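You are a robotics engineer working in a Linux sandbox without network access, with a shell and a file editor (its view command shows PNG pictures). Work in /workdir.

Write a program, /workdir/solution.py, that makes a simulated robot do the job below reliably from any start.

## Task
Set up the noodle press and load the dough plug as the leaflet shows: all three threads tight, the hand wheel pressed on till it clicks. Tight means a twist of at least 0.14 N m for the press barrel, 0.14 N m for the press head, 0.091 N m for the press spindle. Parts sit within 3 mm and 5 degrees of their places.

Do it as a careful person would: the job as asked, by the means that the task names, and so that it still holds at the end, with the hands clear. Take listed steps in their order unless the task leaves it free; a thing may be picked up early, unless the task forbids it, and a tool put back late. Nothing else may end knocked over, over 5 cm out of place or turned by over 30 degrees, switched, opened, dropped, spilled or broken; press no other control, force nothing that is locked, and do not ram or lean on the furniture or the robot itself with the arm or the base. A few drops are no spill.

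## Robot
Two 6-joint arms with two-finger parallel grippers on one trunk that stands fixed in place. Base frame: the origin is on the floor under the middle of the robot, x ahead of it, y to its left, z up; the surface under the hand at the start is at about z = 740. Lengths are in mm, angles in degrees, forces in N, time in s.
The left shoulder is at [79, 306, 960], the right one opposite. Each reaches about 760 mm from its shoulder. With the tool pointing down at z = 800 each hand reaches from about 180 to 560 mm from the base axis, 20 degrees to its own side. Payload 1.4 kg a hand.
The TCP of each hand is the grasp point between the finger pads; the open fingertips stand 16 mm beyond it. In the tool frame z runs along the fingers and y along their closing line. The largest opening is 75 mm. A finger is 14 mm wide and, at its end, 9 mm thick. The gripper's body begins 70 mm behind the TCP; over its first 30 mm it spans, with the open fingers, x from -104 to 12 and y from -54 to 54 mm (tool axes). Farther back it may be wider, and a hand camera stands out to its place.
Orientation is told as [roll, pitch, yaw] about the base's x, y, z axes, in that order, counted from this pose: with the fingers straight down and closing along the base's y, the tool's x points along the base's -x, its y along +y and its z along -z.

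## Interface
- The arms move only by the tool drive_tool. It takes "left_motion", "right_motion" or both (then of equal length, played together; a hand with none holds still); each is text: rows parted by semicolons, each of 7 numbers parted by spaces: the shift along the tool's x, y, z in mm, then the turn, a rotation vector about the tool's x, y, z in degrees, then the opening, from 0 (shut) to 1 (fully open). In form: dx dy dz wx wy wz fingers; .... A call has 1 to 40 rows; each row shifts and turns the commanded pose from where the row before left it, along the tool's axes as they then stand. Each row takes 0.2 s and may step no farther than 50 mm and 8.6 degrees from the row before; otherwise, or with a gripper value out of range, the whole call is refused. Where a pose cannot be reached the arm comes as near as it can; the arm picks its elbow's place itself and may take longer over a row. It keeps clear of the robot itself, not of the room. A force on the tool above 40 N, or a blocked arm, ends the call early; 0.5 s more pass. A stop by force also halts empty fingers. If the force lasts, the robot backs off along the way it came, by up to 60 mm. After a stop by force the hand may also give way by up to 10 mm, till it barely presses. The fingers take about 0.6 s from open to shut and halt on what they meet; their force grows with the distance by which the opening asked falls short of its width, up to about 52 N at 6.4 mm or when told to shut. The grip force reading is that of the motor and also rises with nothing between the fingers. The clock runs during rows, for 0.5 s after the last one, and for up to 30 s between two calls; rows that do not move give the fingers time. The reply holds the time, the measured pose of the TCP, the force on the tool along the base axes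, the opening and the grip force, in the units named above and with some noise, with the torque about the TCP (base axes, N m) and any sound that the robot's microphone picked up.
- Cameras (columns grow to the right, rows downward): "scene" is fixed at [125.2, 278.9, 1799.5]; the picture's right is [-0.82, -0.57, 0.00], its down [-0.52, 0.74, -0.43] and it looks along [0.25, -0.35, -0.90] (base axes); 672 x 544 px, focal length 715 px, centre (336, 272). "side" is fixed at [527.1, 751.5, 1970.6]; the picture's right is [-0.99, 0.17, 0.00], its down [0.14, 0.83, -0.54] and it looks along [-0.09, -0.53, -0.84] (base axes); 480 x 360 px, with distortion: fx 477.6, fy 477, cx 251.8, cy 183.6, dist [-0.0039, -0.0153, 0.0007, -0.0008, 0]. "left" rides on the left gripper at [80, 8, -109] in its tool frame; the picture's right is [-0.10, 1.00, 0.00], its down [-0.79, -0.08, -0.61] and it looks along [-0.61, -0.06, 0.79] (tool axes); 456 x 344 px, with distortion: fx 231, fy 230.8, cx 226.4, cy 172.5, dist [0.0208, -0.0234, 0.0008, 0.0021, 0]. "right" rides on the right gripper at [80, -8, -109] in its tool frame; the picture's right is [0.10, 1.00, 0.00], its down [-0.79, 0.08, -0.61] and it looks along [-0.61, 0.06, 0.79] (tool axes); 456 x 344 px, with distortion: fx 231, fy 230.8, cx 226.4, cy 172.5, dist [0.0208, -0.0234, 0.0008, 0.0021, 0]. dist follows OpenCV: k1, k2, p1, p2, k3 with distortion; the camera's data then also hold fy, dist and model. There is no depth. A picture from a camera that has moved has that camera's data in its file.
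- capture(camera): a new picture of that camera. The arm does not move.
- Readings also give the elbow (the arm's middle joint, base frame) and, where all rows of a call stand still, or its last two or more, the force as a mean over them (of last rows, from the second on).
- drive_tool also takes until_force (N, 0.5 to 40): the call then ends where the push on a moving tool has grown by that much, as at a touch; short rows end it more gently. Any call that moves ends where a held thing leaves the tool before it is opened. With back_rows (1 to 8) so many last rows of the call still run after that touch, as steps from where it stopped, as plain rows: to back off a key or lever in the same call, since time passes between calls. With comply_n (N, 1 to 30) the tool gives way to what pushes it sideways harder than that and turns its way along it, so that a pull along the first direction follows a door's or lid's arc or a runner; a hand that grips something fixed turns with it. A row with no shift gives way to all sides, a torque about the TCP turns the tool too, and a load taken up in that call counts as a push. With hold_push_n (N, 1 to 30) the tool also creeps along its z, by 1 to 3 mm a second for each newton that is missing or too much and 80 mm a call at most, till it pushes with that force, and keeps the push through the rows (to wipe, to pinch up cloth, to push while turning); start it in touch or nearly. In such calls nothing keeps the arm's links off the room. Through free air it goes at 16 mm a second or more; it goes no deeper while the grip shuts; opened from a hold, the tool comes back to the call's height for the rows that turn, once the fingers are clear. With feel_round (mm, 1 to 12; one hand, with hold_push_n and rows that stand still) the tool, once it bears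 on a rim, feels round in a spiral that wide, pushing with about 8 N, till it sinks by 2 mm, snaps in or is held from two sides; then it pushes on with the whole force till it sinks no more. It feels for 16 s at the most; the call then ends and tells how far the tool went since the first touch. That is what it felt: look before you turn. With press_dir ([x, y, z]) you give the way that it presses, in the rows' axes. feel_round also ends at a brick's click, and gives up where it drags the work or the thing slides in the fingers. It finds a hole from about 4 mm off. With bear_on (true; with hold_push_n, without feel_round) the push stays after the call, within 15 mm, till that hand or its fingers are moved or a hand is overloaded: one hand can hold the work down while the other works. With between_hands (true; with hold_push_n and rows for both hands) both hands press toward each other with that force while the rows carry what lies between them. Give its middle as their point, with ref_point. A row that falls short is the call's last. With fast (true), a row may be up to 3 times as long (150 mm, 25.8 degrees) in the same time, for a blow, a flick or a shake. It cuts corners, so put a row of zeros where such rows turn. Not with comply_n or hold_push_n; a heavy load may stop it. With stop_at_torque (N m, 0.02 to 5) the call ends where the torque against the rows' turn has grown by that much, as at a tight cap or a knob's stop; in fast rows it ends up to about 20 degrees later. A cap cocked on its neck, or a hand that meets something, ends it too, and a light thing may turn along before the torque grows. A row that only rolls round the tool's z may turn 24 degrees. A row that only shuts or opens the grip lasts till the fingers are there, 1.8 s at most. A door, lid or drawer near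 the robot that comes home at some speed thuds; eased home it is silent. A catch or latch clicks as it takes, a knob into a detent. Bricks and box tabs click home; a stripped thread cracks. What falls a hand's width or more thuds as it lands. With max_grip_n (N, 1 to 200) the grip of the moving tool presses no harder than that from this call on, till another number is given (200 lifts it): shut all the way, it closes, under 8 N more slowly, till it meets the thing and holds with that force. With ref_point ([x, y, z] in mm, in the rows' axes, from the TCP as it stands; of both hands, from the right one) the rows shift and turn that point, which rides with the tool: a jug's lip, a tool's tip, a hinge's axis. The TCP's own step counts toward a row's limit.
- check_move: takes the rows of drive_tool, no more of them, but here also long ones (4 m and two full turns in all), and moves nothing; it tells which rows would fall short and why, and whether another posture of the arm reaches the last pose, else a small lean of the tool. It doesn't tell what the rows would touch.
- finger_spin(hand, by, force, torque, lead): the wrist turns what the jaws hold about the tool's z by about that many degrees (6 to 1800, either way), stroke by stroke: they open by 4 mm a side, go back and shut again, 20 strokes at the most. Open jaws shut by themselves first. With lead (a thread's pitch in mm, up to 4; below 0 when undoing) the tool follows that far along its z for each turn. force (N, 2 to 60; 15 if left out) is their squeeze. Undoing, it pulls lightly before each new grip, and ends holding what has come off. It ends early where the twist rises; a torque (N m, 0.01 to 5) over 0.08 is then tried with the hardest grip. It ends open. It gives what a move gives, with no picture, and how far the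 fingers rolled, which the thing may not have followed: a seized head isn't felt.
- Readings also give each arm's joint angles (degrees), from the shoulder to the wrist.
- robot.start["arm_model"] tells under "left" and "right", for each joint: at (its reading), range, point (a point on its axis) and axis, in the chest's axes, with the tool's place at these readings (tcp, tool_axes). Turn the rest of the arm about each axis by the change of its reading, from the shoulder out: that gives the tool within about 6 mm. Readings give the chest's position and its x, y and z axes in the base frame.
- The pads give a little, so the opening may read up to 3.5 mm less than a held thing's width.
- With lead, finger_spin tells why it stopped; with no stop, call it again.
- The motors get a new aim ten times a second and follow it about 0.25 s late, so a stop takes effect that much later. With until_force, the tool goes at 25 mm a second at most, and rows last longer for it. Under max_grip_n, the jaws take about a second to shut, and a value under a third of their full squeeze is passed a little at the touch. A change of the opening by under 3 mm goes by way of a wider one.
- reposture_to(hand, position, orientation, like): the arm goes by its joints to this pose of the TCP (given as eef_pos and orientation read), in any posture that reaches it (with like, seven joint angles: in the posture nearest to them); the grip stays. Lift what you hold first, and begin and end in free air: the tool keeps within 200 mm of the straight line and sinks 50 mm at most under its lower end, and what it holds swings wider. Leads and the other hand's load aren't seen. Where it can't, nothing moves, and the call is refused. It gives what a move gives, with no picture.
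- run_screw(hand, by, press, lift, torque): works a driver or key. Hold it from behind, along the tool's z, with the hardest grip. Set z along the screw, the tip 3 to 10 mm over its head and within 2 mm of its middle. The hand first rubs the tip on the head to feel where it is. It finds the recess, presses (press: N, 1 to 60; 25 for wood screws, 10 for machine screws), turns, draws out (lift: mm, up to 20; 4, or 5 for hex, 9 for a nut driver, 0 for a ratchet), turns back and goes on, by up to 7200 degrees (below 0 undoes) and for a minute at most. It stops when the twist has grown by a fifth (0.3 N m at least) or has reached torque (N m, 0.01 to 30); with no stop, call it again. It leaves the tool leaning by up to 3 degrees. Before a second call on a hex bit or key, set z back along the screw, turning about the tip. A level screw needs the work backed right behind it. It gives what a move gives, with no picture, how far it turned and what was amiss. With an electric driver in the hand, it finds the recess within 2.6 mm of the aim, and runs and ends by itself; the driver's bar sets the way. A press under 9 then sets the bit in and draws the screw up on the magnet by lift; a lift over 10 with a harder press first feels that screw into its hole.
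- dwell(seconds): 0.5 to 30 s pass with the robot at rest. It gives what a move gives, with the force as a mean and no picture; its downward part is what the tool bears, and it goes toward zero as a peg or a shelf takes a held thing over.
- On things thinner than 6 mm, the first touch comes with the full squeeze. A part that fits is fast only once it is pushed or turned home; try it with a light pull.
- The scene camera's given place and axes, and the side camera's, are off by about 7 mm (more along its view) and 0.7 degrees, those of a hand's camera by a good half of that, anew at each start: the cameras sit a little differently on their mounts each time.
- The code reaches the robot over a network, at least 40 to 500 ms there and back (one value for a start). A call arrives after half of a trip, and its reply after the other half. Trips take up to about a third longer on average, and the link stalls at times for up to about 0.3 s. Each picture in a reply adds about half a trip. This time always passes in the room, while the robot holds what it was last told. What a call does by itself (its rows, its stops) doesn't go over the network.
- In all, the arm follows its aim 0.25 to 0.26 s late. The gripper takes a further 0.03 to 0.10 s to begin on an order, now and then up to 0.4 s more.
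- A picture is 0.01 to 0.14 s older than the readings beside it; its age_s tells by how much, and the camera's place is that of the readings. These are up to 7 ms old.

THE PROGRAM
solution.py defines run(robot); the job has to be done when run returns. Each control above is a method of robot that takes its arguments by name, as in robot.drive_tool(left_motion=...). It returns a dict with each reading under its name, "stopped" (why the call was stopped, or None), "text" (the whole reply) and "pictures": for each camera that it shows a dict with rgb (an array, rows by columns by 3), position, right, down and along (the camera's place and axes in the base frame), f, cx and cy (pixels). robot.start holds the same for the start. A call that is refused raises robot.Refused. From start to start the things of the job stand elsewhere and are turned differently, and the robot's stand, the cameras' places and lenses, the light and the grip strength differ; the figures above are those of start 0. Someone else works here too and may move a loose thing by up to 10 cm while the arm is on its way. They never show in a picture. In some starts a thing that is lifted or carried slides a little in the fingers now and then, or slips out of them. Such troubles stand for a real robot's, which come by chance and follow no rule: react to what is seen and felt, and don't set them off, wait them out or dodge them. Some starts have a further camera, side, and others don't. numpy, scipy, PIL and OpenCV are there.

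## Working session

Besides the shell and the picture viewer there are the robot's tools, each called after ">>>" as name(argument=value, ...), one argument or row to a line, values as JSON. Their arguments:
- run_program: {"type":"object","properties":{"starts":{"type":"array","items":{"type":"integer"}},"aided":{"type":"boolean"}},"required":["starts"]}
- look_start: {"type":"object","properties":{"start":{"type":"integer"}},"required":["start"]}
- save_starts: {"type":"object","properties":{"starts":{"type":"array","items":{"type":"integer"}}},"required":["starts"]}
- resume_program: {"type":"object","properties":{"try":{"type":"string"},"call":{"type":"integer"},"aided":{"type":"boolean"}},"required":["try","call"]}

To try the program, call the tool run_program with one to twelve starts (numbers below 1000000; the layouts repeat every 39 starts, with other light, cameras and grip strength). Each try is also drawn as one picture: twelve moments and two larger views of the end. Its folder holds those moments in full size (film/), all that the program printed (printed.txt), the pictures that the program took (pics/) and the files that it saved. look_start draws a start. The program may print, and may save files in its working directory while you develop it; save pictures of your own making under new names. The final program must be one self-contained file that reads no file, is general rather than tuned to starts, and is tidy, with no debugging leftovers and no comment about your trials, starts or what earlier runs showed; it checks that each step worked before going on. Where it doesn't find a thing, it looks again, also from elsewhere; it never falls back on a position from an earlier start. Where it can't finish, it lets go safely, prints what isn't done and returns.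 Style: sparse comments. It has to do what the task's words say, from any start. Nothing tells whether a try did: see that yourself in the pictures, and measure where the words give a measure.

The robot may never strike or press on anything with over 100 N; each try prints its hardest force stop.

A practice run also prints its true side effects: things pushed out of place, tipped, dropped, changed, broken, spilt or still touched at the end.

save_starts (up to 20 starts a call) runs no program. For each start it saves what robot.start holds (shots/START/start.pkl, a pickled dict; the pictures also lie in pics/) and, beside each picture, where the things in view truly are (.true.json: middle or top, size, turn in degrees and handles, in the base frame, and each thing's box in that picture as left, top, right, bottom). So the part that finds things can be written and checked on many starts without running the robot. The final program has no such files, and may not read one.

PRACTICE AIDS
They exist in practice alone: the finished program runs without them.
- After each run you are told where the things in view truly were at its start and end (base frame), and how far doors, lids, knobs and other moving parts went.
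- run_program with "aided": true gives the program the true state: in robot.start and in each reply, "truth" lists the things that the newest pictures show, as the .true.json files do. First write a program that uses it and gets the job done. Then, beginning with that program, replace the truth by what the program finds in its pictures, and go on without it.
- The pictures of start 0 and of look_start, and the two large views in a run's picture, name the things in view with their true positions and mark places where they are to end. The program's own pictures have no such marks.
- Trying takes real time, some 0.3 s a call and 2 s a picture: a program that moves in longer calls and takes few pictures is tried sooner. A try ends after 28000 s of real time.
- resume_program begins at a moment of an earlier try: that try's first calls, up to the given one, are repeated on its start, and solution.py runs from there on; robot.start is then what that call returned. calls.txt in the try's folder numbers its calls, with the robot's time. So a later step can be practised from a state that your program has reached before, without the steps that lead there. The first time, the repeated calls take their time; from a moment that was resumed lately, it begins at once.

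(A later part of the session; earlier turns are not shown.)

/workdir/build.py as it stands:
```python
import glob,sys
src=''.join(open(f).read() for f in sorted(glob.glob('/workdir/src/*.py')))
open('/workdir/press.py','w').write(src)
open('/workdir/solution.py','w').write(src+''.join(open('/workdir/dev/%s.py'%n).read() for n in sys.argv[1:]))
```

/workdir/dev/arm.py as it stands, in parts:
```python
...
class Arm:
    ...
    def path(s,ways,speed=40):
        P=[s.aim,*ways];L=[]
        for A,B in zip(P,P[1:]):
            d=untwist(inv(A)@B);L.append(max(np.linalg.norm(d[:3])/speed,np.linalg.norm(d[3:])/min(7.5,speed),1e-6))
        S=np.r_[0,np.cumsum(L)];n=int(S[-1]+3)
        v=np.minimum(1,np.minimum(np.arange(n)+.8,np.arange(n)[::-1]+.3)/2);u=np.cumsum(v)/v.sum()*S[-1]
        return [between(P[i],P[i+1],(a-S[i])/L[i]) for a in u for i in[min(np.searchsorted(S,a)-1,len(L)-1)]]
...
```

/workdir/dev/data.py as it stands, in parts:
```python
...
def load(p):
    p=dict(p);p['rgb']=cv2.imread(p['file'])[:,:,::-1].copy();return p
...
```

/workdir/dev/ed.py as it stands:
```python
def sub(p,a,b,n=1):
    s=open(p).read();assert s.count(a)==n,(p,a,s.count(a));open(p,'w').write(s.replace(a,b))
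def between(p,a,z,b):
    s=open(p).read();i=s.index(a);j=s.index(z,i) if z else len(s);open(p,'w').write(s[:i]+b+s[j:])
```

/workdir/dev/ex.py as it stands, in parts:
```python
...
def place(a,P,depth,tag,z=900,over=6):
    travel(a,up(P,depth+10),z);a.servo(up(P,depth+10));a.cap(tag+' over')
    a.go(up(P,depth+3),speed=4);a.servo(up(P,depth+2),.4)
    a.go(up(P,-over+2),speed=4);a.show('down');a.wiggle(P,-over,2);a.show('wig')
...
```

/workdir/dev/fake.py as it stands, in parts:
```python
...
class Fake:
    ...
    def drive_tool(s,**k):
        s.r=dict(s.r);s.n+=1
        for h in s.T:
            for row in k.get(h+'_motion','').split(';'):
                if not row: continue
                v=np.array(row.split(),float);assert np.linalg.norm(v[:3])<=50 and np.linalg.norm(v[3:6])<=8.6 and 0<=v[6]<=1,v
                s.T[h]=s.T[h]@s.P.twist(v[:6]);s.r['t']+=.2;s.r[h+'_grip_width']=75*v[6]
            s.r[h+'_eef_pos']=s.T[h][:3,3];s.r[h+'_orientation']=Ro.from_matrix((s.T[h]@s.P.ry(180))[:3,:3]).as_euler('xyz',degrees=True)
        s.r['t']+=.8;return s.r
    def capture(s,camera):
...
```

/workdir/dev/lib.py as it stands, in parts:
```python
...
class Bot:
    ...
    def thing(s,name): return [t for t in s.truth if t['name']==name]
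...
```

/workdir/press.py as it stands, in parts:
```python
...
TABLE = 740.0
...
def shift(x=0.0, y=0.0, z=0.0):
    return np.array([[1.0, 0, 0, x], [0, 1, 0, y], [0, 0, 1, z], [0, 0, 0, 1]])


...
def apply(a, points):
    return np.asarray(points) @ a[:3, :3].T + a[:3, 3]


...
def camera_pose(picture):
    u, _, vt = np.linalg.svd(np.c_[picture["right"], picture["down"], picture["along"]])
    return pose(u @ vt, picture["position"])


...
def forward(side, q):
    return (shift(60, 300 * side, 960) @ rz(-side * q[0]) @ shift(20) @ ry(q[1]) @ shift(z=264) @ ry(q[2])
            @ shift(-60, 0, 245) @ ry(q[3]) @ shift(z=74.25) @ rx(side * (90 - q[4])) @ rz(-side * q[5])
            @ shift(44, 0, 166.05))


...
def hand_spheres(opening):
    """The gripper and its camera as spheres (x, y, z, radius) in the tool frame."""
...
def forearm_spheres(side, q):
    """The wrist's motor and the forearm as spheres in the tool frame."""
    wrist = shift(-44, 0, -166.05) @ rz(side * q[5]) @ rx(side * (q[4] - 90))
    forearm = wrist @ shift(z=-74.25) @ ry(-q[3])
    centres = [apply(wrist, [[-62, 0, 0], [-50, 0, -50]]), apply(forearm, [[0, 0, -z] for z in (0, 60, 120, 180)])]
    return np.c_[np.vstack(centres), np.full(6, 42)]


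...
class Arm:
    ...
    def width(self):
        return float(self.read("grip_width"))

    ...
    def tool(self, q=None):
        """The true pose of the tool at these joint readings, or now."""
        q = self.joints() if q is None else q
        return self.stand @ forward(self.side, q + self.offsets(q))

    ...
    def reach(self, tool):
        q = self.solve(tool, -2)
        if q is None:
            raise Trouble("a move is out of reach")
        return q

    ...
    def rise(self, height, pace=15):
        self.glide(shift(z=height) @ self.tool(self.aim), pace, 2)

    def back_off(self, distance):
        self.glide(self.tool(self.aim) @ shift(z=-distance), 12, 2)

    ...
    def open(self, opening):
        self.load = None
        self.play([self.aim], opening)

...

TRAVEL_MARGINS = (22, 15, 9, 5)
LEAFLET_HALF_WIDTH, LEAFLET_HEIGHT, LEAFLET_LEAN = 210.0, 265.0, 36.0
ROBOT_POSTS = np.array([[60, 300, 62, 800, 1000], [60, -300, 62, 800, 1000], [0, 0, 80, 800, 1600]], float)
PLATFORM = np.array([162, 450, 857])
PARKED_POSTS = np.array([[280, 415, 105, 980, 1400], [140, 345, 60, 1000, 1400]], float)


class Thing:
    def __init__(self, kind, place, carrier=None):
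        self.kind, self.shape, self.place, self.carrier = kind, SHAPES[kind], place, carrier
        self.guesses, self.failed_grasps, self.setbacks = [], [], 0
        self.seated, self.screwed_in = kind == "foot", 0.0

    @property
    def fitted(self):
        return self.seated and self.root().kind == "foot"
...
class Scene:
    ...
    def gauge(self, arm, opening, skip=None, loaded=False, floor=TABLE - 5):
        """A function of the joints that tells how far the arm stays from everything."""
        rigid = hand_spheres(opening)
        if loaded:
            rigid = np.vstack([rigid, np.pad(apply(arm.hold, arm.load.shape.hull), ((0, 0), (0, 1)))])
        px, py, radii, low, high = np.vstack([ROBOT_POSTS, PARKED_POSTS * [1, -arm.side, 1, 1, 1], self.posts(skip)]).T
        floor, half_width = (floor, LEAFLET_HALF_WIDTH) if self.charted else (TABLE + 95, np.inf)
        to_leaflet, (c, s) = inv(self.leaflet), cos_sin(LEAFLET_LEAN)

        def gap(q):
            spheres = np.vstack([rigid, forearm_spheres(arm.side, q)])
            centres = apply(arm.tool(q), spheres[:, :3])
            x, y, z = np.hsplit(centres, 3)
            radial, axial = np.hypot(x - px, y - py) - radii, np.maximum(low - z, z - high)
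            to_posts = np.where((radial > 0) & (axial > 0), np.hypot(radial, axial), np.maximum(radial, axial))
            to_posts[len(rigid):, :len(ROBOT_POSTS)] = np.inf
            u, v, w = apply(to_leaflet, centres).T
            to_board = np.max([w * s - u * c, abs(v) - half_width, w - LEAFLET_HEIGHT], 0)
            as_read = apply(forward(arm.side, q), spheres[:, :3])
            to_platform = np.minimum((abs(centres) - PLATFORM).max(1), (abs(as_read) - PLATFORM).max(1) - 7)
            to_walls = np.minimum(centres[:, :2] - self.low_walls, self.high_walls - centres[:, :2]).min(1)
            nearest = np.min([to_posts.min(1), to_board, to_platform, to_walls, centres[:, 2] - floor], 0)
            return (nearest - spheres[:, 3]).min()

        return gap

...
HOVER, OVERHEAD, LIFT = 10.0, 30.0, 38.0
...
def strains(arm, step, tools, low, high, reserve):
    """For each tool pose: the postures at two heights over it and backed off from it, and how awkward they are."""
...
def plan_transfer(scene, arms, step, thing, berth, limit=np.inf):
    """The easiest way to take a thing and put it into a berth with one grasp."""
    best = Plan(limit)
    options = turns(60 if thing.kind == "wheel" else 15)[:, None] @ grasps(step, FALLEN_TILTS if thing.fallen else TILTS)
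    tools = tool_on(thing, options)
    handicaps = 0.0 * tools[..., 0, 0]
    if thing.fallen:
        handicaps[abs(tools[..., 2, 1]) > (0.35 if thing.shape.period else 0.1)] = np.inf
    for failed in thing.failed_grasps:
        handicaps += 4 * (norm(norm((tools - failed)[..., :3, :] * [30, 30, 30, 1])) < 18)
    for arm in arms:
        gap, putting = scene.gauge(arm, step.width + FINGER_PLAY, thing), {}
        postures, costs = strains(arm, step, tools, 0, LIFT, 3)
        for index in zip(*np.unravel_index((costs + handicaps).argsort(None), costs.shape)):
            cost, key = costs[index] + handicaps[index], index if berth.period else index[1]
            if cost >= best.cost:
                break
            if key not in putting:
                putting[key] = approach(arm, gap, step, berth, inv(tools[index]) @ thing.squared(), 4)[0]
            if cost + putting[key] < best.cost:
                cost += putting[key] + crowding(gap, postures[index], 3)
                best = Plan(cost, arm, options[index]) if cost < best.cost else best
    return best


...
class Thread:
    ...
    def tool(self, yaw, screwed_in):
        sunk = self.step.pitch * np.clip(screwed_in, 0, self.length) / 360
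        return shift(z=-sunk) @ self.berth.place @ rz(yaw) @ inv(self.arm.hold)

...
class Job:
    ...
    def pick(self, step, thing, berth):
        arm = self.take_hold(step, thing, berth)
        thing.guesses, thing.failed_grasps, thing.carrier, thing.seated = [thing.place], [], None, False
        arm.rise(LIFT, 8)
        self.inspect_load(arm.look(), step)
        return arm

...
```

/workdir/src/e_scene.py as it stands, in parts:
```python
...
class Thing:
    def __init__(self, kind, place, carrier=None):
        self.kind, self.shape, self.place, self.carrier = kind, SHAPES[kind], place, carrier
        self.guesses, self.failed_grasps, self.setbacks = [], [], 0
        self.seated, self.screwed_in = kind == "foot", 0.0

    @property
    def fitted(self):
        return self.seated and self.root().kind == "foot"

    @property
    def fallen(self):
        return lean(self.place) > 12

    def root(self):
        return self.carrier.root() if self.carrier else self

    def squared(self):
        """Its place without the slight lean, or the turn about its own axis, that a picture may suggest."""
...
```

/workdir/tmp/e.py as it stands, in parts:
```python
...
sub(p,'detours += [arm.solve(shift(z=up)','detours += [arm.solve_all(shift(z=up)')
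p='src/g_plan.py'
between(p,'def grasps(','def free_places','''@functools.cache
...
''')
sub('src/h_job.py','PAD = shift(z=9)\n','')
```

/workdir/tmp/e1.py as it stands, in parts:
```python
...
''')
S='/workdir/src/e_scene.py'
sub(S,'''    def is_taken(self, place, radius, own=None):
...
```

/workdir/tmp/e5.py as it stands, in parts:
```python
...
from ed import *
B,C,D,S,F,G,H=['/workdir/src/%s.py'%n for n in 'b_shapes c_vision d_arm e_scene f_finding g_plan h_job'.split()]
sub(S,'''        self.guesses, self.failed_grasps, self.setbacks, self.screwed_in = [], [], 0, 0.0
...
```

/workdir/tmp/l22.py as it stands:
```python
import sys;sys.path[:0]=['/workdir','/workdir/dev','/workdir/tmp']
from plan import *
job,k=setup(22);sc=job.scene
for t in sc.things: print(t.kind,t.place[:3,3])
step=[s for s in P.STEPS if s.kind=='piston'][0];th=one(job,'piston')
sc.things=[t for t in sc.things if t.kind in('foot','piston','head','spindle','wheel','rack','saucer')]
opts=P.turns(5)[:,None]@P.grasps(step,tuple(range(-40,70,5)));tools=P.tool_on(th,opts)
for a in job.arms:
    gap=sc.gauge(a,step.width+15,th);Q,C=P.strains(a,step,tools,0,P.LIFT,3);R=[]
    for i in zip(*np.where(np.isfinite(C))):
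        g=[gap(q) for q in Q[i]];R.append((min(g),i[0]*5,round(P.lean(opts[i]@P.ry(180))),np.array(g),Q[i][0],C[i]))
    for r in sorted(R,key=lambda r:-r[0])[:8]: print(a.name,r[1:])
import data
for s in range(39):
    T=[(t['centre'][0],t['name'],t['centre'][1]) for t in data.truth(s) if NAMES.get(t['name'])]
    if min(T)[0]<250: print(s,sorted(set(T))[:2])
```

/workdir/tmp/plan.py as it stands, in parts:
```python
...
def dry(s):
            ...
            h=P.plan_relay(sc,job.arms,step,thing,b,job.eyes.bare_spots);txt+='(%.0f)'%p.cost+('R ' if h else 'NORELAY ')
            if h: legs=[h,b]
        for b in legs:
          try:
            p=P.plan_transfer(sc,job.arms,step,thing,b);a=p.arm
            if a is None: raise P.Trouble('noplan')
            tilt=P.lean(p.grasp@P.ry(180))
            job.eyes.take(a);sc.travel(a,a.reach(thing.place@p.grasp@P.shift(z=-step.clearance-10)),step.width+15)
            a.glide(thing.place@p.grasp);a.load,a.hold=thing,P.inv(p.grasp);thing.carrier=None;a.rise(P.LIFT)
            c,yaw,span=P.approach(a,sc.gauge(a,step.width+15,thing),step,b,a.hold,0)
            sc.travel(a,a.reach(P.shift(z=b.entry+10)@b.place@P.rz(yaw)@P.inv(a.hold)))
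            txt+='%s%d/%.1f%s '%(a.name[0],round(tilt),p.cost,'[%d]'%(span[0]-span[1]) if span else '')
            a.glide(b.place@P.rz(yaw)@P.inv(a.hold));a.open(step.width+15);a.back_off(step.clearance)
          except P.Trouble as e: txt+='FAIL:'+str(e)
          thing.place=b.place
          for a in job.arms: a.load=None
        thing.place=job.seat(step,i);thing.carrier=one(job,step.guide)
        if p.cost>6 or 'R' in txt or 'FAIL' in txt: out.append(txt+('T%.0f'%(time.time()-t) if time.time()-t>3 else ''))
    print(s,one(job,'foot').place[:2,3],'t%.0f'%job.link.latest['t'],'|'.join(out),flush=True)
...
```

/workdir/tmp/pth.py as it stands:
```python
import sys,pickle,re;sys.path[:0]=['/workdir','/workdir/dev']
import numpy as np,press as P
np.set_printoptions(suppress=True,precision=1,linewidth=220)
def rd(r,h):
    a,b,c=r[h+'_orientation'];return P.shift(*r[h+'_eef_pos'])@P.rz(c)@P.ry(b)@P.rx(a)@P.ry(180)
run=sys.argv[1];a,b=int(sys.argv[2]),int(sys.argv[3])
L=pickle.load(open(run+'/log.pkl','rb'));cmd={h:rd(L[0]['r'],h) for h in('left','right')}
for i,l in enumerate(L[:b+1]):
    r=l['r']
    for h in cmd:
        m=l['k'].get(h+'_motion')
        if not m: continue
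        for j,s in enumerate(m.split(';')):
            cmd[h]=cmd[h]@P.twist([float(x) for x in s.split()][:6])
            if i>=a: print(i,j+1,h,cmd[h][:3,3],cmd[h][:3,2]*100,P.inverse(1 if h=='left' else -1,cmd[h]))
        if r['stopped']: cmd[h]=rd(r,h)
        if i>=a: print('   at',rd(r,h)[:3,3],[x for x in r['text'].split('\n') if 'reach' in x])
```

View /workdir/tmp/m.png

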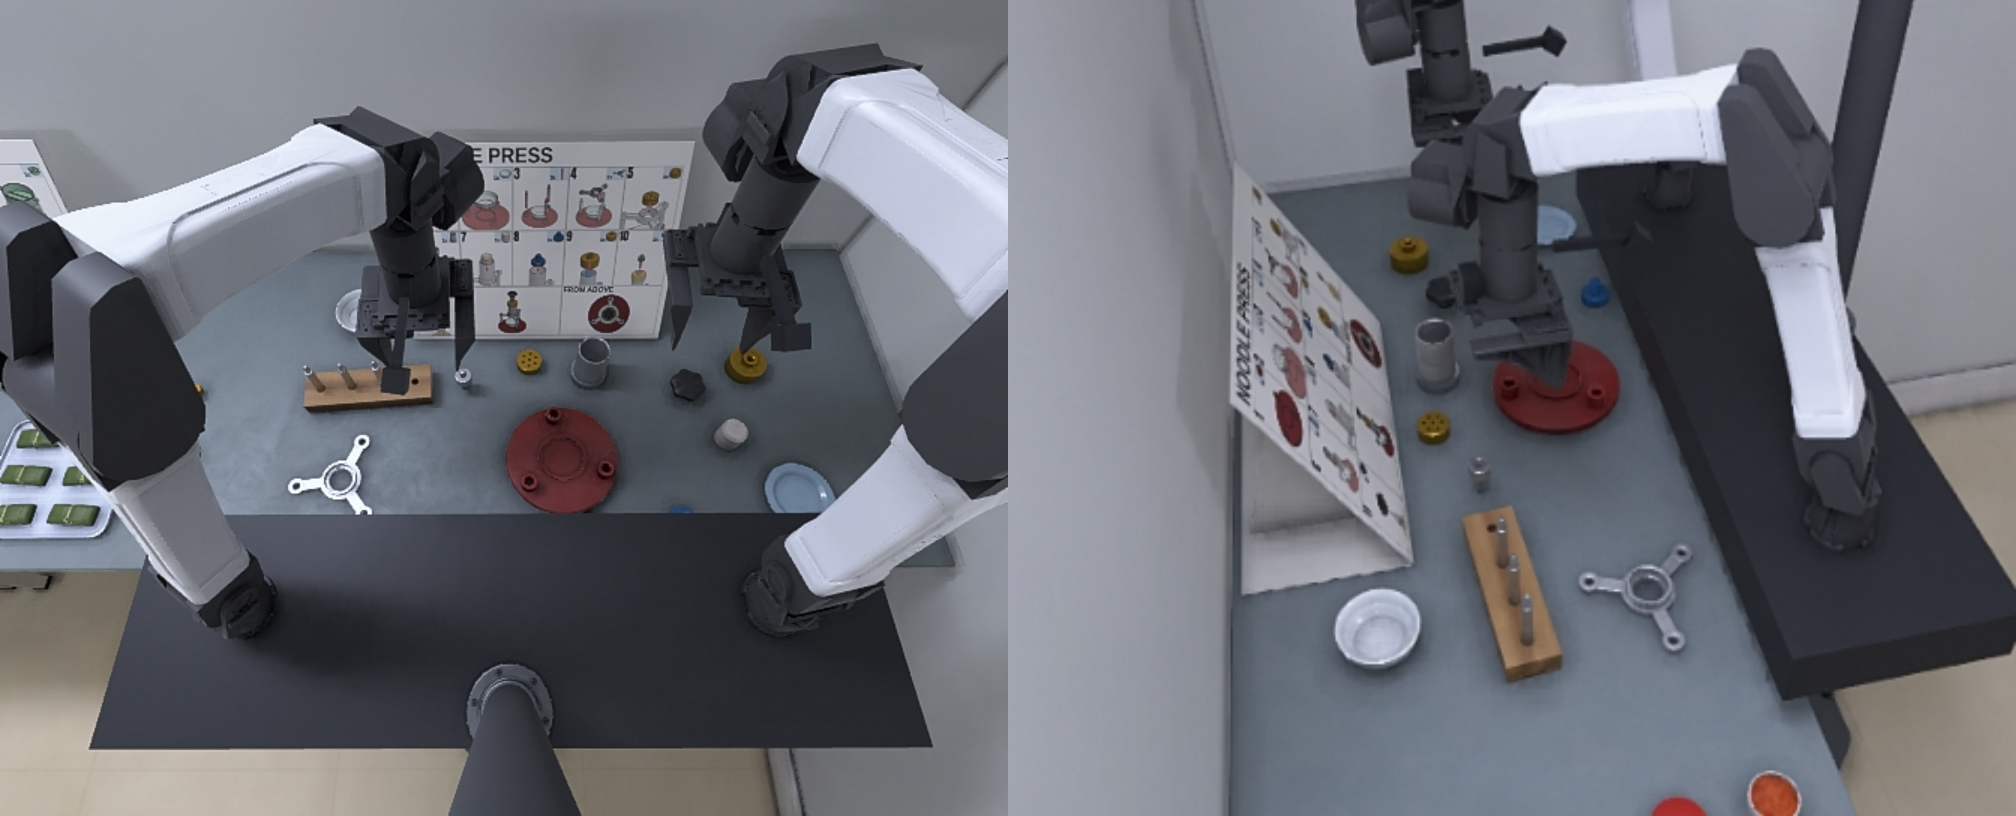

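```bash
cd /workdir && cat > tmp/b2.py <<'E'
import sys,pickle,re;sys.path[:0]=['/workdir']
import press as P,numpy as np
np.set_printoptions(suppress=True,precision=1,linewidth=200)
S=pickle.load(open('shots/22/start.pkl','rb'));p=S['pictures']['side'];C=P.camera_pose(p)
def ray(u,v): return C[:3,:3]@np.array([((u-1008)/2.1-p['cx'])/p['f'],(v/2.267-p['cy'])/p['f'],1])
for u,v in((1790,657),(1785,698),(2012,615),(2010,655)):
    d=ray(u,v);print(C[:3,3]+d*(450-C[1,3])/d[1], C[:3,3]+d*(857-C[2,3])/d[2])
for q in([56,4,145,16.5,107,-26],[57,7,139,20,109,-17]):
    q=np.array(q,float);T=P.forward(1,q);S=np.vstack([P.hand_spheres(20),P.forearm_spheres(1,q)]);c=P.apply(T,S[:,:3]);g=(abs(c)-P.PLATFORM).max(1)-S[:,3]
    print(T[:3,3],[(i,c[i],g[i].round()) for i in g.argsort()[:4]])
E
python tmp/b2.py; python tmp/pth.py runs/032_start13 71 72 | tail -8
```

```text
[172.3 450.  888.3] [158.9 430.5 857. ]
[166.3 450.  826.5] [178.7 467.6 857. ]
[-45.  450.  884.7] [-64.7 432.8 857. ]
[-64.8 450.  820.9] [-40.3 470.7 857. ]
[246.8 142.9 814.2] [(np.int64(145), array([179. , 136.5, 877.6]), np.float64(7.0)), (np.int64(140), array([181.7, 119.6, 879.3]), np.float64(8.0)), (np.int64(135), array([184.4, 102.8, 881.1]), np.float64(10.0)), (np.int64(130), array([187.1,  85.9, 882.8]), np.float64(12.0))]
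[253.3 123.9 822. ] [(np.int64(145), array([185.6, 110.5, 884.4]), np.float64(13.0)), (np.int64(140), array([190.6,  94.2, 886.8]), np.float64(16.0)), (np.int64(135), array([195.5,  77.9, 889.2]), np.float64(19.0)), (np.int64(130), array([200.4,  61.6, 891.6]), np.float64(24.0))]
71 12 left [251.9 122.  821.6] [ 39.3  -1.6 -91.9] [ 57.4   7.2 138.7  20.2 108.8 -16.9]
71 13 left [247.6 142.5 814.8] [ 38.1  -3.4 -92.4] [ 56.    4.  144.9  16.5 107.3 -25.7]
71 14 left [244.3 155.3 810.2] [ 37.4  -4.6 -92.6] [ 55.2   1.9 148.9  14.  106.3 -31.4]
71 15 left [243.5 158.2 809.1] [ 37.3  -4.9 -92.7] [ 55.    1.4 149.8  13.5 106.1 -32.7]
71 16 left [243.5 158.2 809.1] [ 37.3  -4.9 -92.7] [ 55.    1.4 149.8  13.5 106.1 -32.7]
71 17 left [243.5 158.2 809.1] [ 37.3  -4.9 -92.7] [ 55.    1.4 149.8  13.5 106.1 -32.7]
71 18 left [243.5 158.2 809.1] [ 37.3  -4.9 -92.7] [ 55.    1.4 149.8  13.5 106.1 -32.7]
   at [247.5 138.7 817. ] ["left hand out of reach, approached as far as the arm can: row 13 (row 13: the arm would meet the robot's body; short by 4.0 mm and 1.0 degrees)"]
```

```bash
cd /workdir && cat > tmp/e6.py <<'E'
import sys;sys.path.insert(0,'/workdir/dev')
from ed import *
B,C,D,S,F,G,H=['/workdir/src/%s.py'%n for n in 'b_shapes c_vision d_arm e_scene f_finding g_plan h_job'.split()]
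sub(S,'''            as_read = apply(forward(arm.side, q), spheres[:, :3])
            to_platform = np.minimum((abs(centres) - PLATFORM).max(1), (abs(as_read) - PLATFORM).max(1) - 7)
''','')
sub(S,'''to_board, to_platform, to_walls, centres[:, 2] - floor], 0)
            return (nearest - spheres[:, 3]).min()
''','''to_board, to_platform(centres), to_walls, centres[:, 2] - floor], 0)
            as_read = to_platform(apply(forward(arm.side, q), gripper[:, :3])) - gripper[:, 3] - SELF_MARGIN
            return min((nearest - spheres[:, 3]).min(), as_read.min())
''')
sub(S,'''        rigid = hand_spheres(opening)
''','''        rigid, gripper = hand_spheres(opening), hand_spheres(opening)[:-2]
''')
sub(S,'PLATFORM = np.array([162, 450, 857])\n','')
sub(S,'TRAVEL_MARGINS = (22, 15, 9, 5)\n','TRAVEL_MARGINS = (22, 15, 9, 5)\nSELF_MARGIN = 7.0  # the robot keeps its gripper this far from its platform, going by the readings\n')
sub(S,'class Thing:','''def to_platform(points):
    return (abs(points - [0, 0, 825]) - [161, 450, 32]).max(1)


class Thing:''')
sub('/workdir/dev/fake.py',"s.r['t']+=.8;return s.r","s.r['t']+=.8;s.r['text']='';return s.r")
E
python tmp/e6.py && python build.py hook trace wraps; (python tmp/plan.py 22 26 33 > tmp/p0.txt 2>&1 &  python tmp/plan.py 4 23 27 13 14 > tmp/p1.txt 2>&1; wait); sort -n tmp/p0.txt tmp/p1.txt; python tmp/l22.py | grep ^right | head -5
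```

```text
4 [295.  33.] t285 
13 [408. -81.] t268 
14 [393. -55.] t277 spin l28/6.6[90] 
22 [272. -82.] t248 pist (inf)NORELAY FAIL:noplanT4
23 [270.  -3.] t273 
26 [284. -39.] t278 
27 [ 294. -118.] t268 
33 [380. -11.] t314 head (inf)R l10/3.4 r20/4.1[140] T11
right (np.int64(270), 15, array([ 0.4, -3.7,  7.2]), array([ 13.9,  16.9, 145.4,  32.8,  86.7,  12.5]), np.float64(0.2656607571472276))
right (np.int64(270), 20, array([ 2.4, -4.2, 10.3]), array([ 13.2,  22. , 141.1,  37. ,  85.9,  11.4]), np.float64(0.4513483771540756))
right (np.int64(270), 25, array([ 3.8, -4.5, 13.3]), array([ 12.5,  27.1, 136.8,  41.2,  85.2,  10.5]), np.float64(0.6898488337490307))
right (np.int64(270), 30, array([ 5.1, -4.8, 16.3]), array([ 12. ,  32.1, 132.5,  45.4,  84.5,   9.5]), np.float64(0.9807998837775246))
right (np.int64(270), 35, array([ 6.5, -4.9, 19.3]), array([ 11.5,  37.1, 128.3,  49.7,  84. ,   8.6]), np.float64(1.3239625254407303))
```

```bash
cd /workdir && cat > tmp/e7.py <<'E'
import sys;sys.path.insert(0,'/workdir/dev')
from ed import *
B,C,D,S,F,G,H=['/workdir/src/%s.py'%n for n in 'b_shapes c_vision d_arm e_scene f_finding g_plan h_job'.split()]
sub(G,'''        postures, costs = strains(arm, step, tools, 0, LIFT, 3)
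''','''        postures, costs = strains(arm, step, tools, 0, LIFT, 3)
        if thing.place[2, 3] < TABLE + 3:
            postures = postures[..., ::2, :]  # it need not go straight up
''')
sub(H,'''        arm.rise(LIFT, 8)
        self.inspect_load''','''        if self.scene.gauge(arm, arm.width(), thing)(arm.reach(shift(z=LIFT) @ arm.tool(arm.aim))) > 2:
            arm.rise(LIFT, 8)
        else:
            arm.back_off(LIFT)
        self.inspect_load''')
sub('/workdir/tmp/plan.py','a.rise(P.LIFT)','(a.rise if sc.gauge(a,step.width,thing)(a.reach(P.shift(z=38)@a.tool(a.aim)))>2 else a.back_off)(P.LIFT)')
sub('/workdir/tmp/plan.py',"if p.cost>6 or","if p.cost>6 or s==22 or")
E
python tmp/e7.py && python build.py hook trace wraps; python tmp/plan.py 22
```

```text
22 [272. -82.] t273 dish l22/3.8 |leg l10/1.2 |leg l0/1.1 |leg l0/0.7 |crad l0/1.6 |die r0/2.1 |barr r0/1.4[240] |plug r0/1.5 |pist r30/6.3 |head r0/2.5[240] |spin r20/3.3[140] |whee r10/1.2 
```

```bash
cd /workdir && python - <<'E'
import sys;sys.path.insert(0,'dev')
from ed import *
sub('src/h_job.py','''        if self.scene.gauge(arm, arm.width(), thing)(arm.reach(shift(z=LIFT) @ arm.tool(arm.aim))) > 2:
''','''        headroom = self.scene.gauge(arm, arm.width(), thing)(arm.reach(shift(z=LIFT) @ arm.tool(arm.aim)))
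        if headroom > 2 or thing.is_raised:
''')
sub('src/g_plan.py','if thing.place[2, 3] < TABLE + 3:','if not thing.is_raised:')
sub('src/e_scene.py','''    def root(self):''','''    @property
    def is_raised(self):
        return apply(self.place, self.shape.hull)[:, 2].min() > TABLE + 3

    def root(self):''')
E
python build.py hook trace wraps; python tmp/plan.py 22
```

```text
22 [272. -82.] t273 dish l22/3.8 |leg l10/1.2 |leg l0/1.1 |leg l0/0.7 |crad l0/1.6 |die r0/2.1 |barr r0/1.4[240] |plug r0/1.5 |pist r30/6.3 |head r0/2.5[240] |spin r20/3.3[140] |whee r10/1.2 
```

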